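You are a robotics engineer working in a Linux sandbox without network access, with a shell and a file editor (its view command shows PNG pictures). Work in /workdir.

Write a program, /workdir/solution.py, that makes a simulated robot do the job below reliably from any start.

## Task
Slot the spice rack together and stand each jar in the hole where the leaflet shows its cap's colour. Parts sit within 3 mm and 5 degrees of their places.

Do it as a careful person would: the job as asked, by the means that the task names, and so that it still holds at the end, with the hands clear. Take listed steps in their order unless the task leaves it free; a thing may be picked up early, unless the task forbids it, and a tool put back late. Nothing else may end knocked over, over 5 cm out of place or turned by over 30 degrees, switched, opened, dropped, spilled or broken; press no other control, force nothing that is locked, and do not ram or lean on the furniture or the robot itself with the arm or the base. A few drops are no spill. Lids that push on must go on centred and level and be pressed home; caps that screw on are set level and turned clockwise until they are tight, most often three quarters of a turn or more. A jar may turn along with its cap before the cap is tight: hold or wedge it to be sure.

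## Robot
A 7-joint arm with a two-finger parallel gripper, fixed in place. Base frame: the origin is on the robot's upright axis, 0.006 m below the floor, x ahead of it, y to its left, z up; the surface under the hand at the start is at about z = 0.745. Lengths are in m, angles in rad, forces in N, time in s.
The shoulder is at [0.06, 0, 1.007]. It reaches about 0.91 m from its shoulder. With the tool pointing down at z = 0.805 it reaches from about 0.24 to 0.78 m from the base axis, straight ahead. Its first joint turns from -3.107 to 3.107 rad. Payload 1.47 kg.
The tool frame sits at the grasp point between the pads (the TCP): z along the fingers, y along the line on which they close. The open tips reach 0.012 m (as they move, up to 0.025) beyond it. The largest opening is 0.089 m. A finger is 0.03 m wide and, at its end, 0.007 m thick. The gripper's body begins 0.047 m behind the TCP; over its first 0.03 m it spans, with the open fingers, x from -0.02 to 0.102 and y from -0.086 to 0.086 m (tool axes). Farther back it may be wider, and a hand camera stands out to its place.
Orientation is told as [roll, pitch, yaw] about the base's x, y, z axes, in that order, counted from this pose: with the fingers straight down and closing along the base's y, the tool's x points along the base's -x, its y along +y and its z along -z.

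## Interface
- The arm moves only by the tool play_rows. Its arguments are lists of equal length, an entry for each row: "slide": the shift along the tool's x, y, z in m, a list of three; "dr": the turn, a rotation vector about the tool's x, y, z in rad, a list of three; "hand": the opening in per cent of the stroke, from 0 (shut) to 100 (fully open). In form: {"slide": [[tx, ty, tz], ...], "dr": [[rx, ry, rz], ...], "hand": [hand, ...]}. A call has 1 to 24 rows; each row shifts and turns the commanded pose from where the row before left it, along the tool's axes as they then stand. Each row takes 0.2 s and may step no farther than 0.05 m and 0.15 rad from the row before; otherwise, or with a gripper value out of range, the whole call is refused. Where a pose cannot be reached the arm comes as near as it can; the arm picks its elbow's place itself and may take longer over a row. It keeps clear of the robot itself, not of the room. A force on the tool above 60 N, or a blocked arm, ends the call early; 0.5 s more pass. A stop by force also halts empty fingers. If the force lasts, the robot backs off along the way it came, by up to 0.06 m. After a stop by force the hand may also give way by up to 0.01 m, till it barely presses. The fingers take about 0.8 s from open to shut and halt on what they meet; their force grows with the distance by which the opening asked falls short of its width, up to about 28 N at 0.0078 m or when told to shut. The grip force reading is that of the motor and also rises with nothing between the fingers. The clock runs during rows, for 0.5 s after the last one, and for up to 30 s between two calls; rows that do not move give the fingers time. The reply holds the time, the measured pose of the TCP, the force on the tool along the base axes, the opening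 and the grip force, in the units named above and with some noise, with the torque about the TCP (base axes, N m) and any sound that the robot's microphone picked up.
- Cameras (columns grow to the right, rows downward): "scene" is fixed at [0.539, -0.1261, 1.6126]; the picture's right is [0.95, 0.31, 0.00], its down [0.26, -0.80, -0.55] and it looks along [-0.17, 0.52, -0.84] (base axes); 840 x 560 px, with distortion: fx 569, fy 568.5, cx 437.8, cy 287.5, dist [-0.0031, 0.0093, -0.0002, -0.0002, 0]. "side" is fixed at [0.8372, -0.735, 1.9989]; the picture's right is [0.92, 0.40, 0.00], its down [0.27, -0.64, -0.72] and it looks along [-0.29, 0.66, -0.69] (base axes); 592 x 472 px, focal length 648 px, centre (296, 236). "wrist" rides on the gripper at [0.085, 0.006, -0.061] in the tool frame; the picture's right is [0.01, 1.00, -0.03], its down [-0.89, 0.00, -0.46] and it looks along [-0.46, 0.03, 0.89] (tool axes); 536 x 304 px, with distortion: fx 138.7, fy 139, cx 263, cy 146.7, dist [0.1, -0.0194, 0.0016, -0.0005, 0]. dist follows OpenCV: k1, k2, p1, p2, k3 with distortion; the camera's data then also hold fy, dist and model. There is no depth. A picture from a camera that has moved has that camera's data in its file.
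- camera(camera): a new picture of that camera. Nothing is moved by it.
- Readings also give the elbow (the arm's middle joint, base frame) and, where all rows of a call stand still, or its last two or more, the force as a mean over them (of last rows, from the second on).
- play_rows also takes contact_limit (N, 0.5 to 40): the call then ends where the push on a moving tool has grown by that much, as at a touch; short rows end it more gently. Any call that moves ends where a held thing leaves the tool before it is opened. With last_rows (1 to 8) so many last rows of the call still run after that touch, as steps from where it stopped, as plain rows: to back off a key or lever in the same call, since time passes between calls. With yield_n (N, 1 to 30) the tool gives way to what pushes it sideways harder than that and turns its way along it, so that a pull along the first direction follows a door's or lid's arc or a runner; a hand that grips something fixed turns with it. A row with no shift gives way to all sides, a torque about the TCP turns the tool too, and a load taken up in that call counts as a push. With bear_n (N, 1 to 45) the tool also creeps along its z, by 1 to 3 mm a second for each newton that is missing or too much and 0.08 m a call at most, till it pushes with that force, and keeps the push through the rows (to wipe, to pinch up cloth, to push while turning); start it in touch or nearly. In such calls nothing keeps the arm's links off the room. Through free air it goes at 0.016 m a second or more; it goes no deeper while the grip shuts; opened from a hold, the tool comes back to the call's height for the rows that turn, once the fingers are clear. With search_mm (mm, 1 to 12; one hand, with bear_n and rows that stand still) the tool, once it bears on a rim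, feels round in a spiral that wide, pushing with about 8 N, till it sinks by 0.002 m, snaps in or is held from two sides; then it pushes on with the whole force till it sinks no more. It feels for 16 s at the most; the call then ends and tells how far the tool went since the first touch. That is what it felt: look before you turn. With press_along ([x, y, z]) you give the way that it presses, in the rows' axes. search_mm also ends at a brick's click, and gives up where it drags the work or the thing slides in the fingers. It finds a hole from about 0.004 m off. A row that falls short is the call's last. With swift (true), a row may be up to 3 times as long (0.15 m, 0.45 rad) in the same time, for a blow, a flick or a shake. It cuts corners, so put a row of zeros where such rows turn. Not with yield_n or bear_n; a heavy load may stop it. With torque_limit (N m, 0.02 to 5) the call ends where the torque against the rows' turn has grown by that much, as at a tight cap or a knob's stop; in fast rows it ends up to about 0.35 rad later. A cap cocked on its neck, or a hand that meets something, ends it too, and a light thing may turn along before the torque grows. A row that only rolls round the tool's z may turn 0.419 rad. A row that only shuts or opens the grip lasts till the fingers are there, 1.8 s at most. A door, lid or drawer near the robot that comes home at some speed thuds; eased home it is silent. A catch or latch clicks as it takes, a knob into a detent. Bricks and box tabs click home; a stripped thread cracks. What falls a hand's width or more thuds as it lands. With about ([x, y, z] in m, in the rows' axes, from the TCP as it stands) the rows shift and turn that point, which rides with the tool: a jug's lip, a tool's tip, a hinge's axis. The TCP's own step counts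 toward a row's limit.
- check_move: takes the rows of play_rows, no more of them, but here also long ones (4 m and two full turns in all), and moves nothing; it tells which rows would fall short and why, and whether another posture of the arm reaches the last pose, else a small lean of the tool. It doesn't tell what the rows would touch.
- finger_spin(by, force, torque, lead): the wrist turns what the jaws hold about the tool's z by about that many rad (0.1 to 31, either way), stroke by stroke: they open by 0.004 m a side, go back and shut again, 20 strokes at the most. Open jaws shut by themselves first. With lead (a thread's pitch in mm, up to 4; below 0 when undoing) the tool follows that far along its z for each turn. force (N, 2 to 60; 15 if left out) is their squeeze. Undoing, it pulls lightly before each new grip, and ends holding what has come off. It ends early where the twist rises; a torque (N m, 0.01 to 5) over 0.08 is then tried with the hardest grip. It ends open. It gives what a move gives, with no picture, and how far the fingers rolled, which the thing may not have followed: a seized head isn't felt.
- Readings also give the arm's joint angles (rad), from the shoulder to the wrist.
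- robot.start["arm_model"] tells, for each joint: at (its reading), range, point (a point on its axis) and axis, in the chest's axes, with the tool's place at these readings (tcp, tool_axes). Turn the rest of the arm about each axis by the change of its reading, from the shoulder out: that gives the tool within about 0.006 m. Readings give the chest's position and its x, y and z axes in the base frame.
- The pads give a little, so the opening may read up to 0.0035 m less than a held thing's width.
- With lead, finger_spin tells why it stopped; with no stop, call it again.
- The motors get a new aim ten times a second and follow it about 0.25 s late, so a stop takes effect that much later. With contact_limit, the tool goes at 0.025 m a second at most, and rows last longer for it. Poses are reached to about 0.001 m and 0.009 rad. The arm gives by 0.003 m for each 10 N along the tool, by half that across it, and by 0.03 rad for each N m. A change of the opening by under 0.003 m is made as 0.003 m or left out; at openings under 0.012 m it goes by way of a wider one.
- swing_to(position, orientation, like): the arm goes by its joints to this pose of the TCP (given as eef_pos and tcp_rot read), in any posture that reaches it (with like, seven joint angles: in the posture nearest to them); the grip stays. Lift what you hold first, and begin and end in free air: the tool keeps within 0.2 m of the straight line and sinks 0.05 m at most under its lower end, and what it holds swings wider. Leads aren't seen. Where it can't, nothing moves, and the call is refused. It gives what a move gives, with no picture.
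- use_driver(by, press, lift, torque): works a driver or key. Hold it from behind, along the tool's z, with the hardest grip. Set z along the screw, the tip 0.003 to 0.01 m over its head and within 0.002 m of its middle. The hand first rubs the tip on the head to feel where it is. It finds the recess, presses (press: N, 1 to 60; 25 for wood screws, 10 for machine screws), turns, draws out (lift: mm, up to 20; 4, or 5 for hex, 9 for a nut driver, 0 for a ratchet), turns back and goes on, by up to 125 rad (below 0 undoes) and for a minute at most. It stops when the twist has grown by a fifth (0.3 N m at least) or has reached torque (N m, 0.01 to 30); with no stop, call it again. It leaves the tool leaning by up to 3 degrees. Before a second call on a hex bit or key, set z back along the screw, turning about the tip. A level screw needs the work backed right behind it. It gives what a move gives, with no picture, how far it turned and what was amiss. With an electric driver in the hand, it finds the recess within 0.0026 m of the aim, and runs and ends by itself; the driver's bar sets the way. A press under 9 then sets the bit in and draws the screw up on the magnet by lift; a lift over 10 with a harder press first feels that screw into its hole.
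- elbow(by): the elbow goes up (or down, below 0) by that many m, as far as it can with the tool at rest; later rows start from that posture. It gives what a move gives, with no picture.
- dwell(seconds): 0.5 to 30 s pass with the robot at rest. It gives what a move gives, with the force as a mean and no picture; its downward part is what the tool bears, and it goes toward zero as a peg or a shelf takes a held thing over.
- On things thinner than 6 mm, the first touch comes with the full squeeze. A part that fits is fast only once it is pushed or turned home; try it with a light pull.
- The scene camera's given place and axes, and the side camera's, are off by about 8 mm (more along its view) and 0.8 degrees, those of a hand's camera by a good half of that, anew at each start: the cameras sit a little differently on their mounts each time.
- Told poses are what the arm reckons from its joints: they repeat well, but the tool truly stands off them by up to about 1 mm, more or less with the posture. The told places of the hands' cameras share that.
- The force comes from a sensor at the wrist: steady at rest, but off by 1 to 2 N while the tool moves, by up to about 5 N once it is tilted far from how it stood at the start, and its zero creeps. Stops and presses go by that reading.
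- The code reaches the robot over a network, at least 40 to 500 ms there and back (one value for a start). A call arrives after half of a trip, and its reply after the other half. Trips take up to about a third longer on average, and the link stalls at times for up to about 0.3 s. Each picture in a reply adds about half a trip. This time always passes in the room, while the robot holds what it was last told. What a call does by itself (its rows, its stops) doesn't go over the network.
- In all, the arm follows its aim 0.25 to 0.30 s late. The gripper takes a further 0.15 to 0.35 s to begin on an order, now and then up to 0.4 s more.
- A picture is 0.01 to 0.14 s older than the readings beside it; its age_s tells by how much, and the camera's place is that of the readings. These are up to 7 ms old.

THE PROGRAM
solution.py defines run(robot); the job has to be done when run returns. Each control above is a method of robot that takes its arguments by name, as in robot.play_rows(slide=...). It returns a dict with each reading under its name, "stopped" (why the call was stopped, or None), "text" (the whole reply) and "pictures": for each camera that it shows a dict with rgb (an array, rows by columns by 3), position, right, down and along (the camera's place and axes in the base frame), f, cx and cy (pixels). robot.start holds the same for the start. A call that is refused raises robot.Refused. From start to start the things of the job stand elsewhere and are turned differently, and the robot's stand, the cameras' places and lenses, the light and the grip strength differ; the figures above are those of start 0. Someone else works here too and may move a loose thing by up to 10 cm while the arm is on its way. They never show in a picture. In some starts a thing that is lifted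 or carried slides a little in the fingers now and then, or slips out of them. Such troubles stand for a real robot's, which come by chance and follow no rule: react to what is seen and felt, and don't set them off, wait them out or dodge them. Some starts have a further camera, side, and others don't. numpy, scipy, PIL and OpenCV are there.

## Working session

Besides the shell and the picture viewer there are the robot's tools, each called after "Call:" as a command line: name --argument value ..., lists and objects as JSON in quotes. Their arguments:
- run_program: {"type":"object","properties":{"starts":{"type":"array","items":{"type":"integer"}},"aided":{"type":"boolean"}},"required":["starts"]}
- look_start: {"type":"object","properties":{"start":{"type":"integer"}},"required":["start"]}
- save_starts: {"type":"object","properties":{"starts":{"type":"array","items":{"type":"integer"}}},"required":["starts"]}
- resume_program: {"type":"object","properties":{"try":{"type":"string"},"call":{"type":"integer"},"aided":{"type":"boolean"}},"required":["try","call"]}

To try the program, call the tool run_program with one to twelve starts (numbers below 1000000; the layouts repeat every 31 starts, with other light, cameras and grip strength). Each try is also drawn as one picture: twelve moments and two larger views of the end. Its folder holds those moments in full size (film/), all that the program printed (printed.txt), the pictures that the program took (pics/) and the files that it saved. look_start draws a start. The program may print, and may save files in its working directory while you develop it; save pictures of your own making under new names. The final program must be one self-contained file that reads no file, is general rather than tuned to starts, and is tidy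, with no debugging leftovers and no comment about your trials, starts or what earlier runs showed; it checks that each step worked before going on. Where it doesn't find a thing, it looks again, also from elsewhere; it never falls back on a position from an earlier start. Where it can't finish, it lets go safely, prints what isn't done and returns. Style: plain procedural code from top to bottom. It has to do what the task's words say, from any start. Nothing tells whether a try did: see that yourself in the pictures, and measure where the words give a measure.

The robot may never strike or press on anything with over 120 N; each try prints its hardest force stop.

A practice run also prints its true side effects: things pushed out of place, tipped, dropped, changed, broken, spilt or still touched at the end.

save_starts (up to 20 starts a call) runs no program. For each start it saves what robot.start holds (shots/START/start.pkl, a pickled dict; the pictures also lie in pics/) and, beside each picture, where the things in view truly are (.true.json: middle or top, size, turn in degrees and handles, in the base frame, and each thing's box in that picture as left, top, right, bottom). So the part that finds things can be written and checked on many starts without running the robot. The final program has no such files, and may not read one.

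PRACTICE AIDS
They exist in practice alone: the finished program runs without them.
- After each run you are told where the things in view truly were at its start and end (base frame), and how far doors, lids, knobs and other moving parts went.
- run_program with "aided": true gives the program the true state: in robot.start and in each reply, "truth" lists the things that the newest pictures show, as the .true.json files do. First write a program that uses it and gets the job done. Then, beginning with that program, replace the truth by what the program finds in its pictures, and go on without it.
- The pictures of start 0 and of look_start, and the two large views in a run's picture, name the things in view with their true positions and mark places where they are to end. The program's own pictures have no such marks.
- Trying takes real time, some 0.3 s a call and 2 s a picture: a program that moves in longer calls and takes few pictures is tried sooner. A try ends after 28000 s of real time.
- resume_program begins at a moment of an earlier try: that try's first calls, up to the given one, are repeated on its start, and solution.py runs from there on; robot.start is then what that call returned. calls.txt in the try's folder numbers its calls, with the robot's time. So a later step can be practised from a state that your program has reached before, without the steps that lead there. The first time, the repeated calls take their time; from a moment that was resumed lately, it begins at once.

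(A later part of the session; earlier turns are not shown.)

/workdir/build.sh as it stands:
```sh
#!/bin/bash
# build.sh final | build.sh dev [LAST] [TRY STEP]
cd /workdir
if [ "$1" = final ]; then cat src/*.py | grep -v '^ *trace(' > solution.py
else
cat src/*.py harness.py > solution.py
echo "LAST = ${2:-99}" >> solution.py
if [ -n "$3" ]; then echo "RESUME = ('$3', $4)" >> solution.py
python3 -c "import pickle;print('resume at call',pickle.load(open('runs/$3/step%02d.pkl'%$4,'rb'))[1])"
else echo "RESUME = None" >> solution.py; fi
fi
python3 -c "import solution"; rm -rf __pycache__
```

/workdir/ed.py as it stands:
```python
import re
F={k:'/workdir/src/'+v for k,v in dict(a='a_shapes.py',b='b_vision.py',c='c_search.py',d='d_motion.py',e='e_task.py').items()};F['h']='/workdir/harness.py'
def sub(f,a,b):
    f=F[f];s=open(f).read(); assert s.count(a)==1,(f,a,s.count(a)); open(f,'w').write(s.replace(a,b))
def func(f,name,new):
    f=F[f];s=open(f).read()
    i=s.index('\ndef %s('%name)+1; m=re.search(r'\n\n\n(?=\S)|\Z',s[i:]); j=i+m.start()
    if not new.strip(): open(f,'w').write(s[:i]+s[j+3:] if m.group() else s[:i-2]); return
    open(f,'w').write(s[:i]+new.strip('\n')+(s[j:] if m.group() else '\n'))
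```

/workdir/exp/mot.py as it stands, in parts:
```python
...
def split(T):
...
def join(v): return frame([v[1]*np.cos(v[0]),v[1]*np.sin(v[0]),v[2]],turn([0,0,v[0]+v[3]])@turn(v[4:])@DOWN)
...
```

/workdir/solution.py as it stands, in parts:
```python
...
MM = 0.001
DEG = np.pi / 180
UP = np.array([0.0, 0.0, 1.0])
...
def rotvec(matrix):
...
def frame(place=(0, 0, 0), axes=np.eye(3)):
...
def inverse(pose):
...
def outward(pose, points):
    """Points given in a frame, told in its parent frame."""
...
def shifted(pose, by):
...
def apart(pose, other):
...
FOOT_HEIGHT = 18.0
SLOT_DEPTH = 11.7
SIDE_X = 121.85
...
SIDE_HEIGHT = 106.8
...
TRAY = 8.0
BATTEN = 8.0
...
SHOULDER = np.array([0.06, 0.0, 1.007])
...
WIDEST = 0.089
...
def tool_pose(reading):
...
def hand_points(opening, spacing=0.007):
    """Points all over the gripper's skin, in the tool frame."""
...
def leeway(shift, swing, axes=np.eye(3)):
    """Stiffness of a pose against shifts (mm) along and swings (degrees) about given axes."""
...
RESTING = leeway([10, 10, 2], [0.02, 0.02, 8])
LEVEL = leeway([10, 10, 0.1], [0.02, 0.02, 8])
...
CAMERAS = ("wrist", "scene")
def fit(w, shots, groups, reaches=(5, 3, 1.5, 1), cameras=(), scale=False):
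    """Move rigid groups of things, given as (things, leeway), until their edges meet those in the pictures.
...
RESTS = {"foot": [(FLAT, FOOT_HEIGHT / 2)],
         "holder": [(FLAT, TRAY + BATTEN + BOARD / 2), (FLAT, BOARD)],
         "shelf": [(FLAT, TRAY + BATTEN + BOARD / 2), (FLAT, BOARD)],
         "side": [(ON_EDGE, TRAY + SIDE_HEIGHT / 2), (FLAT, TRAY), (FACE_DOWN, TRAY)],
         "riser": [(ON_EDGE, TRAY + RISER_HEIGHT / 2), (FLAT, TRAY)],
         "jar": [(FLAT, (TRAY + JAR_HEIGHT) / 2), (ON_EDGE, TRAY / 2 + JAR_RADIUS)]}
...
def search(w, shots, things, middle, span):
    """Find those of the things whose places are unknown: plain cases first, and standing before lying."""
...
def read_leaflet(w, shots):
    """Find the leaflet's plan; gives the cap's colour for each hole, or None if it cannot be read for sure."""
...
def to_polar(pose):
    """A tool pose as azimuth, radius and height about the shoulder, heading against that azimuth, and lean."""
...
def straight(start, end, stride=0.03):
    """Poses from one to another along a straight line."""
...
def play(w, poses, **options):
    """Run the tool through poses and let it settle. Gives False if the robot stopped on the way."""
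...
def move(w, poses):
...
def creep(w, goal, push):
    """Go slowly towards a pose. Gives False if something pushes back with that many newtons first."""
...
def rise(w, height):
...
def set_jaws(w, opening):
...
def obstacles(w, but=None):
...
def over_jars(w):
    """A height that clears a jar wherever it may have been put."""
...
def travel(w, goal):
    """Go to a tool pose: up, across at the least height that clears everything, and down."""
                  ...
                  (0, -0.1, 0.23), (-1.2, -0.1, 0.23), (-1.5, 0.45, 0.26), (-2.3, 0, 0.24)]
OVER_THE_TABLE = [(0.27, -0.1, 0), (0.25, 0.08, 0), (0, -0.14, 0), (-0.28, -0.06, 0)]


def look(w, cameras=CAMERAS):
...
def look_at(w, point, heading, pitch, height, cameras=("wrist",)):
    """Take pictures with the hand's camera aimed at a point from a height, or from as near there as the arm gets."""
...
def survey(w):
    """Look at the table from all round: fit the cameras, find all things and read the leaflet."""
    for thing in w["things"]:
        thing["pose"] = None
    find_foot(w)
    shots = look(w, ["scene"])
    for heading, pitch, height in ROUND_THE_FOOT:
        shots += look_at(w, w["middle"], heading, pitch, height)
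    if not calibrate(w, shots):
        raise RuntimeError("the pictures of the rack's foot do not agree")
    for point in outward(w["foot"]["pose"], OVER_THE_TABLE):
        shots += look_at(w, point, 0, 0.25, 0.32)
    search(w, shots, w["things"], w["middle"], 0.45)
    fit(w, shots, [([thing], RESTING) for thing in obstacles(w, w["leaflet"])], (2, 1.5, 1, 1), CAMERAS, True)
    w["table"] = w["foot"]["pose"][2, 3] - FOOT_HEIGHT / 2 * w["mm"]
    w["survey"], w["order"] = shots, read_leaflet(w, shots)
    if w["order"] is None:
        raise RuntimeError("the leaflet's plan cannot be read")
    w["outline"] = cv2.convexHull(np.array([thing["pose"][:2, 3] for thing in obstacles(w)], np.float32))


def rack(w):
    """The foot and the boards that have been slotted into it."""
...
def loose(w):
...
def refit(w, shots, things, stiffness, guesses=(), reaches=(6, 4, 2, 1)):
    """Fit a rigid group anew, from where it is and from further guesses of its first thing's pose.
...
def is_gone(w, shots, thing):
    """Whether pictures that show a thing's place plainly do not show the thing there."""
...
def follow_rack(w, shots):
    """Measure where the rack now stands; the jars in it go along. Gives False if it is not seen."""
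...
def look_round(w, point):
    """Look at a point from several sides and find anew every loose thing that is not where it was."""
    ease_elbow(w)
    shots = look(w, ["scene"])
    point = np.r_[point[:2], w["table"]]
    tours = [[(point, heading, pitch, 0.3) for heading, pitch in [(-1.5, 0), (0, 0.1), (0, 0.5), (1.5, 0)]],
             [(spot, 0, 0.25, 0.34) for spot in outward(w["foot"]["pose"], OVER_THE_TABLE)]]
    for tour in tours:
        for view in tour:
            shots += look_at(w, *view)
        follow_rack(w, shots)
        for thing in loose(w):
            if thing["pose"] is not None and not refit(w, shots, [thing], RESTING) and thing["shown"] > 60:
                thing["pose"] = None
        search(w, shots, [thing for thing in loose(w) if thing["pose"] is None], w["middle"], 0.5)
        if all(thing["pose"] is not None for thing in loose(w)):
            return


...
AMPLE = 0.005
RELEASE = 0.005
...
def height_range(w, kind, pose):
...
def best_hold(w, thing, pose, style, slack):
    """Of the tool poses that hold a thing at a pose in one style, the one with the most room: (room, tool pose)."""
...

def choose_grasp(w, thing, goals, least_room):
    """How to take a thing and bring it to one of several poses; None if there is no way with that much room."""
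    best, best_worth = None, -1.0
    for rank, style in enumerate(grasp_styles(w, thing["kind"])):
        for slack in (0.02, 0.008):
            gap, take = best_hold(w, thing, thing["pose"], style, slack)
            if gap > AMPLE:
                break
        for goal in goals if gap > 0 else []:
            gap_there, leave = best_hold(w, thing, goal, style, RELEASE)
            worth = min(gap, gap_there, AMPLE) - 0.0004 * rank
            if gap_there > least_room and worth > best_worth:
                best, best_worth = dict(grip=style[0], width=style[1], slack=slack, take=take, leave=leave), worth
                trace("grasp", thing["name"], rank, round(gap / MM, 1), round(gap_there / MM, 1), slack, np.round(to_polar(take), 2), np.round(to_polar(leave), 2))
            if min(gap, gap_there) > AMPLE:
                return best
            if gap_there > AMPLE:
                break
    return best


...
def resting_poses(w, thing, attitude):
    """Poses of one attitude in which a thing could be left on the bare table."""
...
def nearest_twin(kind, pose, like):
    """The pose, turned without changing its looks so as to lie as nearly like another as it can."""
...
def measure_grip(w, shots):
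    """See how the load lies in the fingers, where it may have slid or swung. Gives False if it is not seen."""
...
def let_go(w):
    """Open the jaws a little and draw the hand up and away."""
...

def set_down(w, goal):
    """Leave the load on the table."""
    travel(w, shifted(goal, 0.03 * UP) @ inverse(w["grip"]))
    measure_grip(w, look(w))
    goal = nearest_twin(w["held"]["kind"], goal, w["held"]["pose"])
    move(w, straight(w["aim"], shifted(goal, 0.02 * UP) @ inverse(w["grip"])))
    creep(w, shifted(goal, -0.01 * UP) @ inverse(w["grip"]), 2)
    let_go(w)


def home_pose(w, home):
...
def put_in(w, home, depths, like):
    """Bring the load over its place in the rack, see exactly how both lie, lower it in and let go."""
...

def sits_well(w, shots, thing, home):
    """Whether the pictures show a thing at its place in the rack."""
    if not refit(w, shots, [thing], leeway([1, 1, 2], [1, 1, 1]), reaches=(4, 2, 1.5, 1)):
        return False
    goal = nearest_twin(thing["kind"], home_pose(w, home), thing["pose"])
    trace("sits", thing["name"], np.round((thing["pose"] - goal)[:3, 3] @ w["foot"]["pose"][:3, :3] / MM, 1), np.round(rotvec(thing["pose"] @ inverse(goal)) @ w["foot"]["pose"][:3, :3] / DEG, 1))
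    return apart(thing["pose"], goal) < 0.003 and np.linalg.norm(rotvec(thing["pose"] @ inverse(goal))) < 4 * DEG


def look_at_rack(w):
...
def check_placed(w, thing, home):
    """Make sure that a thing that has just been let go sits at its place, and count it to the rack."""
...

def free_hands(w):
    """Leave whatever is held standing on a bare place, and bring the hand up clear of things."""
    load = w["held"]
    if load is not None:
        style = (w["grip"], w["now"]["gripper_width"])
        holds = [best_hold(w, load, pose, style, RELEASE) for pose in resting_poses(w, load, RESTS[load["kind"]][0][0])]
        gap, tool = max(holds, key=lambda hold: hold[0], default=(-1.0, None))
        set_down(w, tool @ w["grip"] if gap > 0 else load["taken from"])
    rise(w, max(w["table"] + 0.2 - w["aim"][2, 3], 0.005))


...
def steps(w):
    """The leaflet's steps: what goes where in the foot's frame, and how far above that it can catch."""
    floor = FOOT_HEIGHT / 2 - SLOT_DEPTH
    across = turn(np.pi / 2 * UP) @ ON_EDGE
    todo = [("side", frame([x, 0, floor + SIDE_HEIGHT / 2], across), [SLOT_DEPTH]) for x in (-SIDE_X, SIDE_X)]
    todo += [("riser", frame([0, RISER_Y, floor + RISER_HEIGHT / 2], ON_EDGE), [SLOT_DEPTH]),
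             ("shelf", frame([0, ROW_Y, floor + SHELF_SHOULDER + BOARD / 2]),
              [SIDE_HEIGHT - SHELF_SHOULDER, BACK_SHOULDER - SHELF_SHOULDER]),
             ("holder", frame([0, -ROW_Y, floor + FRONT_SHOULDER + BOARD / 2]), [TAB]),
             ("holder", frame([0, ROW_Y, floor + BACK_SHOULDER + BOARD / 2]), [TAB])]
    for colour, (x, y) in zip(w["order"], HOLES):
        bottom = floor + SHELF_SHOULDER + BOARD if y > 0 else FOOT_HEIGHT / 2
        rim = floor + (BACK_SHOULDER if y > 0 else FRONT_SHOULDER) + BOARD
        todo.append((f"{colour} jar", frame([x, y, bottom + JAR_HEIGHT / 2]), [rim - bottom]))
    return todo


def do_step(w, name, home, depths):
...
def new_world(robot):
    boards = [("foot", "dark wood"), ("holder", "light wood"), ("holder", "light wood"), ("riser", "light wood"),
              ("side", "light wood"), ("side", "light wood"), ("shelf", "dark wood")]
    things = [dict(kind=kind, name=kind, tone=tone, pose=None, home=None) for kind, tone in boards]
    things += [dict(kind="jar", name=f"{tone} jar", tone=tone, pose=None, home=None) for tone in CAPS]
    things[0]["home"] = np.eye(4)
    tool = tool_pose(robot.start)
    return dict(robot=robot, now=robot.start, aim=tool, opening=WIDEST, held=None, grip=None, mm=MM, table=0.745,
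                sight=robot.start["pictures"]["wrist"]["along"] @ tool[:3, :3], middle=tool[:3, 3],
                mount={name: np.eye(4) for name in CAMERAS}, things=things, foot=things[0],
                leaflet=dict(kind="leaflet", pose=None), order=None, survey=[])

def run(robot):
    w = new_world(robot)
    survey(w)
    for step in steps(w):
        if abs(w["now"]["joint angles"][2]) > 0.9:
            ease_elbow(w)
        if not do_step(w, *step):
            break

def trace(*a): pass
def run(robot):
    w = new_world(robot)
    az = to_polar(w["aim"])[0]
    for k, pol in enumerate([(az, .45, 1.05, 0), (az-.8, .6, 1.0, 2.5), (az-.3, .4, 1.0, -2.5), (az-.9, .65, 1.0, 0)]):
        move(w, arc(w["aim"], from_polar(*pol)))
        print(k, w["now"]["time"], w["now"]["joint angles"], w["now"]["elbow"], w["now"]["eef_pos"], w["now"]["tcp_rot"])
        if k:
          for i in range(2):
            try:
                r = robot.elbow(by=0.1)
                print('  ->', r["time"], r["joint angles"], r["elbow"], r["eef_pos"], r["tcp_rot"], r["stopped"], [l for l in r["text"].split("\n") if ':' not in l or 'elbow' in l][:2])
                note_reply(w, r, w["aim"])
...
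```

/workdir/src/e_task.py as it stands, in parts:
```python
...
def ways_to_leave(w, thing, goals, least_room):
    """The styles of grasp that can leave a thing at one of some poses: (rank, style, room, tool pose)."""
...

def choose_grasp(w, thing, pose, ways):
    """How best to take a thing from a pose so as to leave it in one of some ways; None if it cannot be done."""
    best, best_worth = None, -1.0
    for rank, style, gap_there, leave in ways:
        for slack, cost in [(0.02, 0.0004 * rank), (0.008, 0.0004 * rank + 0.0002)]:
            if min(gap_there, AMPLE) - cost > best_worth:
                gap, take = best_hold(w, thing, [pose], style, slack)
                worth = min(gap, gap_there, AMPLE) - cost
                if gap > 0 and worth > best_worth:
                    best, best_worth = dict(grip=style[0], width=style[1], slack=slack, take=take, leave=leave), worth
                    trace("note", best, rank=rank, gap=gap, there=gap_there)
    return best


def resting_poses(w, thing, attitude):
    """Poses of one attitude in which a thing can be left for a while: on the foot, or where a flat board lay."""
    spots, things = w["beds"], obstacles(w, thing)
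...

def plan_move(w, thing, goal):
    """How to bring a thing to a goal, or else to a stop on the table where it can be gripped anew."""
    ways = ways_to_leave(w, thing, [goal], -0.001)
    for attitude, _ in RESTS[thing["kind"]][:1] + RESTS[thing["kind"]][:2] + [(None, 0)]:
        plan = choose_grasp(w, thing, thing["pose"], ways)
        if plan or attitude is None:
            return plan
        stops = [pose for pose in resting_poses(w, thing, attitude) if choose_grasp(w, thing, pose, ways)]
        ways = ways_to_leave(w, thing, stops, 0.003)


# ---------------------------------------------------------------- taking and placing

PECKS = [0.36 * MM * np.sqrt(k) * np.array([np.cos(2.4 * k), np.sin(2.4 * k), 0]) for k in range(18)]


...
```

```bash
cd /workdir && python3 - <<'EOF'
from ed import *
func('e','plan_move','''
def plan_move(w, thing, goal):
    """How to bring a thing to a goal, or else to a stop where it can be gripped anew; None if there is no way."""
    ways = ways_to_leave(w, thing, [goal], -0.001)
    plan = choose_grasp(w, thing, thing["pose"], ways)
    if plan:
        return dict(plan, direct=True)
    for attitude, _ in RESTS[thing["kind"]][:2]:
        stops = [pose for pose in resting_poses(w, thing, attitude) if choose_grasp(w, thing, pose, ways)]
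        ways = ways_to_leave(w, thing, stops, 0.003)
        plan = choose_grasp(w, thing, thing["pose"], ways)
        if plan:
            return dict(plan, direct=False)
    return None
''')
func('e','choose_grasp','''
def choose_grasp(w, thing, pose, ways):
    """How best to take a thing from a pose so as to leave it in one of some ways; None if it cannot be done."""
    best, best_worth = None, -1.0
    for rank, style, gap_there, leave in ways:
        for slack in (0.02, 0.008):
            cost = 0.0004 * rank + 0.002 * thing["failed"].count(rank) - 0.02 * slack
            if min(gap_there, AMPLE) - cost > best_worth:
                gap, take = best_hold(w, thing, [pose], style, slack)
                worth = min(gap, gap_there, AMPLE) - cost
                if gap > 0 and worth > best_worth:
                    best = dict(thing=thing, rank=rank, grip=style[0], width=style[1], slack=slack, take=take, leave=leave)
                    best_worth = worth
                    trace("note", best, gap=gap, there=gap_there)
    return best
''')
func('e','pick_up','''
def pick_up(w, plan):
    """Grip a thing and lift it clear, making sure from above and from between the fingers that it is still there."""
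    thing, width = plan["thing"], plan["width"]
    kind, name = thing["kind"], thing["name"]
    tips = outward(plan["take"], hand_points(width))[:, 2].min()
    w["opening"] = min(width + plan["slack"], WIDEST)
    hover = max(height_range(w, kind, thing["pose"])[1] + 0.025, over_jars(w)) - tips
    travel(w, shifted(plan["take"], hover * UP))
    shots = look(w)
    if not refit(w, shots, [thing], LEVEL):
        raise RuntimeError(f"the {name} is not where it was")
    for other in loose(w):
        if other["pose"] is not None and apart(other["pose"], thing["pose"]) < 0.25 and is_gone(w, shots, other):
            raise RuntimeError(f"the {other['name']} is not where it was")
    thing["pose"] = thing["taken from"] = nearest_twin(kind, thing["pose"], plan["take"] @ plan["grip"])
    tool = thing["pose"] @ inverse(plan["grip"])
    above = shifted(tool, (hover - 0.01) * UP)
    if not play(w, straight(w["aim"], above, 0.005) + straight(above, tool, 0.005), contact_limit=3):
        on_ledge = tips < w["table"] + (TRAY + BATTEN) * w["mm"]
        if apart(w["aim"], tool) > (0.008 if on_ledge else 0.002):
            raise RuntimeError(f"the fingers met something on their way to the {name}")
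        rise(w, 0.001)
    if is_gone(w, look(w), thing):
        raise RuntimeError(f"the {name} is not between the fingers")
    set_jaws(w, 0)
    trace("gripped", w["now"]["gripper_width"], round(width, 4), w["now"]["ft_force"], w["now"]["moment"])
    if abs(w["now"]["gripper_width"] - width) > 0.0035:
        set_jaws(w, max(width, w["now"]["gripper_width"]) + plan["slack"])
        raise RuntimeError(f"the fingers did not close on the {name}")
    w["held"], w["grip"] = thing, inverse(tool_pose(w["now"])) @ thing["pose"]
    w["grip"][1, 3] = plan["grip"][1, 3]
    rise(w, 0.04)
''')
func('e','sits_well','''
def in_place(w, thing, home):
    """Whether a thing, as last seen, sits at a place in the rack."""
    goal = nearest_twin(thing["kind"], home_pose(w, home), thing["pose"])
    trace("sits", thing["name"], np.round((thing["pose"] - goal)[:3, 3] @ w["foot"]["pose"][:3, :3] / MM, 1), np.round(rotvec(thing["pose"] @ inverse(goal)) @ w["foot"]["pose"][:3, :3] / DEG, 1)) if apart(thing["pose"], goal) < 0.03 else 0
    return apart(thing["pose"], goal) < 0.003 and np.linalg.norm(rotvec(thing["pose"] @ inverse(goal))) < 4 * DEG


def sits_well(w, shots, thing, home):
    """Whether the pictures show a thing at a place in the rack."""
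    return refit(w, shots, [thing], leeway([1, 1, 2], [1, 1, 1]), reaches=(4, 2, 1.5, 1)) and in_place(w, thing, home)
''')
func('e','free_hands','''
def free_hands(w):
    """Leave whatever is held on a free place, and bring the hand up clear of things."""
    load = w["held"]
    if load is not None:
        poses = [pose for attitude, _ in RESTS[load["kind"]] for pose in resting_poses(w, load, attitude)]
        gap, tool = best_hold(w, load, poses, (w["grip"], w["now"]["gripper_width"]), RELEASE)
        set_down(w, tool @ w["grip"] if gap > 0 else load["taken from"])
    rise(w, max(w["table"] + 0.2 - w["aim"][2, 3], 0.005))
''')
sub('e','''    todo = [("side", frame([x, 0, floor + SIDE_HEIGHT / 2], across), [SLOT_DEPTH]) for x in (-SIDE_X, SIDE_X)]
''','''    far = np.copysign(SIDE_X, w["foot"]["pose"][:3, 0] @ (w["middle"] - SHOULDER))
    todo = [("side", frame([x, 0, floor + SIDE_HEIGHT / 2], across), [SLOT_DEPTH]) for x in (far, -far)]
''')
sub('e','''    """The leaflet's steps: what goes where in the foot's frame, and how far above that it can catch."""''',
'''    """The leaflet's steps that are still open: what goes where on the foot, and how far above that it can catch."""''')
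sub('e','''[rim - bottom]))
    return todo
''','''[rim - bottom]))
    taken = [thing["home"] for thing in w["things"] if thing["home"] is not None]
    return [step for step in todo if all(apart(step[1], home) > 1 for home in taken)]
''')
func('e','do_step','''
def attempt(w, name, home, depths):
    """Make one move with a thing of that name towards a place in the rack. Gives whether it now sits there."""
    things = [thing for thing in loose(w) if thing["name"] == name and thing["pose"] is not None]
    if not things:
        raise RuntimeError(f"the {name} is not to be seen")
    for thing in things:
        if in_place(w, thing, home):
            thing["home"] = home
            return True
    plans = [plan_move(w, thing, home_pose(w, home)) for thing in things]
    plan = max(filter(None, plans), key=lambda plan: (plan["direct"], to_polar(plan["take"])[1]), default=None)
    trace("plan", name, plan)
    if plan is None:
        raise RuntimeError(f"there is no way to take hold of the {name}")
    thing = plan["thing"]
    thing["failed"].append(plan["rank"])
    pick_up(w, plan)
    if plan["direct"]:
        put_in(w, home, np.array(depths) * w["mm"], plan["leave"] @ plan["grip"])
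        check_placed(w, thing, home)
    else:
        set_down(w, plan["leave"] @ plan["grip"])
    return plan["direct"]


def persist(action, w, *details):
    """Try an action up to three times. Gives whether it went through."""
    for _ in range(3):
        try:
            action(w, *details)
            return True
        except (RuntimeError, w["robot"].Refused) as setback:
            print(f"Trying again: {setback}.")
            trace("SETBACK", action.__name__, setback)
    return False


def do_step(w, name, home, depths):
    """Bring one thing to its place in the rack, looking round and trying again after any setback."""
    for _ in range(8):
        try:
            if attempt(w, name, home, depths):
                return True
        except (RuntimeError, w["robot"].Refused) as setback:
            print(f"Looking again: {setback}.")
            trace("SETBACK", setback)
            where = w["aim"][:3, 3]
            if not persist(free_hands, w):
                return False
            persist(look_round, w, where)
    return False


def inspect(w):
    """Look the rack over; a jar that is not seen at its place counts as loose again."""
    shots = look_at_rack(w)
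    for heading in (-1.4, 1.4):
        shots += look_at(w, outward(w["foot"]["pose"], 0.04 * UP), heading, 0, 0.24)
    if not follow_rack(w, shots):
        raise RuntimeError("the rack is not where it was")
    for thing in w["things"][1:]:
        if thing["home"] is not None and not sits_well(w, shots, thing, thing["home"]) and thing["shown"] > 40:
            print(f"The {thing['name']} does not seem to sit well.")
            if thing["kind"] == "jar":
                thing["home"] = None
''')
s=open(F['e']).read().replace('"failed"','"tried"').replace('pose=None, home=None)','pose=None, home=None, tried=[])');open(F['e'],'w').write(s)
func('e','run','''
def run(robot):
    w = new_world(robot)
    if not persist(survey, w):
        print("Not done: the rack and the jars, as the table could not be made out.")
        return
    for _ in range(2):
        for name, home, depths in steps(w):
            if abs(w["now"]["joint angles"][2]) > 0.9 or w["now"]["joint angles"][5] < 0:
                persist(stand_back, w)
            if not do_step(w, name, home, depths) and (w["held"] is not None or "jar" not in name):
                break
        persist(inspect, w)
        if w["held"] is not None or not steps(w):
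            break
    if not persist(free_hands, w) and w["held"] is not None:
        persist(put_down_here, w)
    persist(stand_back, w)
    left = [name for name, _, _ in steps(w)]
    print(f"Not done: {', '.join(left)}." if left else "The rack is built and each jar stands in its hole.")
''')
func('e','set_down','''
def put_down_here(w):
    """Lower the load until it bears on something, and let go."""
    drop = height_range(w, w["held"]["kind"], w["held"]["pose"])[0] - w["table"] + 0.005
    creep(w, shifted(w["aim"], -drop * UP), 2)
    let_go(w)


def set_down(w, goal):
    """Leave the load at a pose on a level place."""
    travel(w, shifted(goal, 0.04 * UP) @ inverse(w["grip"]))
    measure_grip(w, look(w))
    goal = nearest_twin(w["held"]["kind"], goal, w["held"]["pose"])
    move(w, straight(w["aim"], shifted(goal, 0.02 * UP) @ inverse(w["grip"])))
    put_down_here(w)
''')

sub('d','''OVER_THE_TABLE = [(0.27, -0.1, 0), (0.25, 0.08, 0), (0, -0.14, 0), (-0.28, -0.06, 0)]
''','''OVER_THE_TABLE = [(0.27, -0.1, 0), (0.25, 0.08, 0), (0, -0.14, 0), (-0.28, -0.06, 0)]
ROUND_THE_TABLE = [(-0.3, -0.2, 0), (-0.25, 0.15, 0), (0.08, 0.2, 0), (0.33, 0.2, 0), (0.33, -0.2, 0), (0, -0.25, 0)]
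''')
sub('d','''    for point in outward(w["foot"]["pose"], OVER_THE_TABLE):
        shots += look_at(w, point, 0, 0.25, 0.32)
    search(w, shots, w["things"], w["middle"], 0.45)
    fit(w, shots, [([thing], RESTING) for thing in obstacles(w, w["leaflet"])], (2, 1.5, 1, 1), CAMERAS, True)
    w["table"] = w["foot"]["pose"][2, 3] - FOOT_HEIGHT / 2 * w["mm"]
    w["order"] = read_leaflet(w, shots)
''','''    for tour, span in [(OVER_THE_TABLE, 0.45), (ROUND_THE_TABLE, 0.55)]:
        for point in outward(w["foot"]["pose"], tour):
            shots += look_at(w, point, 0, 0.25, 0.32)
        search(w, shots, w["things"], w["middle"], span)
        fit(w, shots, [([thing], RESTING) for thing in obstacles(w, w["leaflet"])], (2, 1.5, 1, 1), CAMERAS, True)
        w["table"] = w["foot"]["pose"][2, 3] - FOOT_HEIGHT / 2 * w["mm"]
        w["order"] = read_leaflet(w, shots)
        trace("survey", w["order"], [thing["name"] for thing in w["things"] if thing["pose"] is None], w["mm"])
        if w["order"] and all(thing["pose"] is not None for thing in w["things"]):
            break
''')
sub('d','''             [(spot, 0, 0.25, 0.34) for spot in outward(w["foot"]["pose"], OVER_THE_TABLE)]]
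''','''             [(spot, 0, 0.25, 0.34) for spot in outward(w["foot"]["pose"], OVER_THE_TABLE)],
             [(spot, 0, 0.25, 0.3) for spot in outward(w["foot"]["pose"], ROUND_THE_TABLE)]]
''')
EOF
cat > harness.py <<'EOF'


# ---- development harness
import pickle as _pk, os as _os, time as _tm
np.set_printoptions(suppress=True, linewidth=200, precision=3)
_D = dict(calls=0, shots=0, step=0, t0=_tm.time(), log=None, last=[], w=None)
def trace(*a, **k):
    if a[0] == 'note': a[1].update(k); return
    if a[0] == 'match' and a[1] == 'foot': return
    if a[0] == 'plan' and a[2]:
        p = a[2]; a = a[:2] + ('%s rank %d gap %.1f there %.1f slack %s take %s leave %s' % ('direct' if p['direct'] else 'STOP', p['rank'], p['gap'] / MM, p['there'] / MM, p['slack'], np.round(to_polar(p['take'])[:6], 2), np.round(to_polar(p['leave'])[:6], 2)),)
    if _D['log'] is None: _D['log'] = open('trace.txt', 'w')
    print('[%d]' % _D['calls'], *a, file=_D['log'], flush=True)
class _Rb:
    def __init__(s, r): s.r = r; s.start = r.start; s.Refused = r.Refused
    def __getattr__(s, n):
        def f(**k):
            try: r = getattr(s.r, n)(**k)
            except s.Refused as e: trace('REFUSED', n, e); raise
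            _D['calls'] += 1
            if r.get('truth'): _D['truth'] = r['truth']
            for line in r['text'].split('\n'):
                if 'sound' in line or 'heard' in line or 'thud' in line: trace('SOUND', line[:150])
            if r.get('stopped') and 'as much as was asked' not in r['stopped']: trace('STOPPED', r['stopped'][:200])
            if np.linalg.norm(r['ft_force']) > 8: trace('FORCE', r['ft_force'])
            return r
        return f
def _slim(w):
    d = {k: v for k, v in w.items() if k != 'robot'}
    d['now'] = {k: v for k, v in w['now'].items() if k != 'pictures'}
    return d
_make_shot = make_shot
def make_shot(w, name, picture):
    _pk.dump((dict(_slim(w), truth=_D.get('truth')), name, picture), open('shot%03d.pkl' % _D['calls'], 'wb'))
    return _make_shot(w, name, picture)
_do_step = do_step
def do_step(w, *a):
    _D['step'] += 1
    _pk.dump((_slim(w), _D['calls']), open('step%02d.pkl' % _D['step'], 'wb'))
    if _D['step'] > LAST: raise SystemError('last step')
    trace('STEP', _D['step'], a[0], 'real %.0f cpu %.0f sim %.0f' % (_tm.time() - _D['t0'], _tm.process_time(), w['now']['time']), w['now']['joint angles'])
    return _do_step(w, *a)
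_run = run
def run(robot):
    global new_world, survey
    rb = _Rb(robot)
    if RESUME:
        w, _D['calls'] = _pk.load(open('/workdir/runs/%s/step%02d.pkl' % RESUME, 'rb'))[:2]
        w['robot'] = rb; _D['step'] = RESUME[1] - 1
        new_world = lambda r: w
        survey = lambda w: None
    _run(rb)
    trace('END', 'real %.0f cpu %.0f' % (_tm.time() - _D['t0'], _tm.process_time()))
EOF
./build.sh dev; df -h /workdir | tail -1; du -sh runs; python3 -m pyflakes solution.py 2>&1 | head
```

```text
/dev/vda        252G  2.5G   79G   4% /
1.1G	runs
python3.13: No module named pyflakes
```

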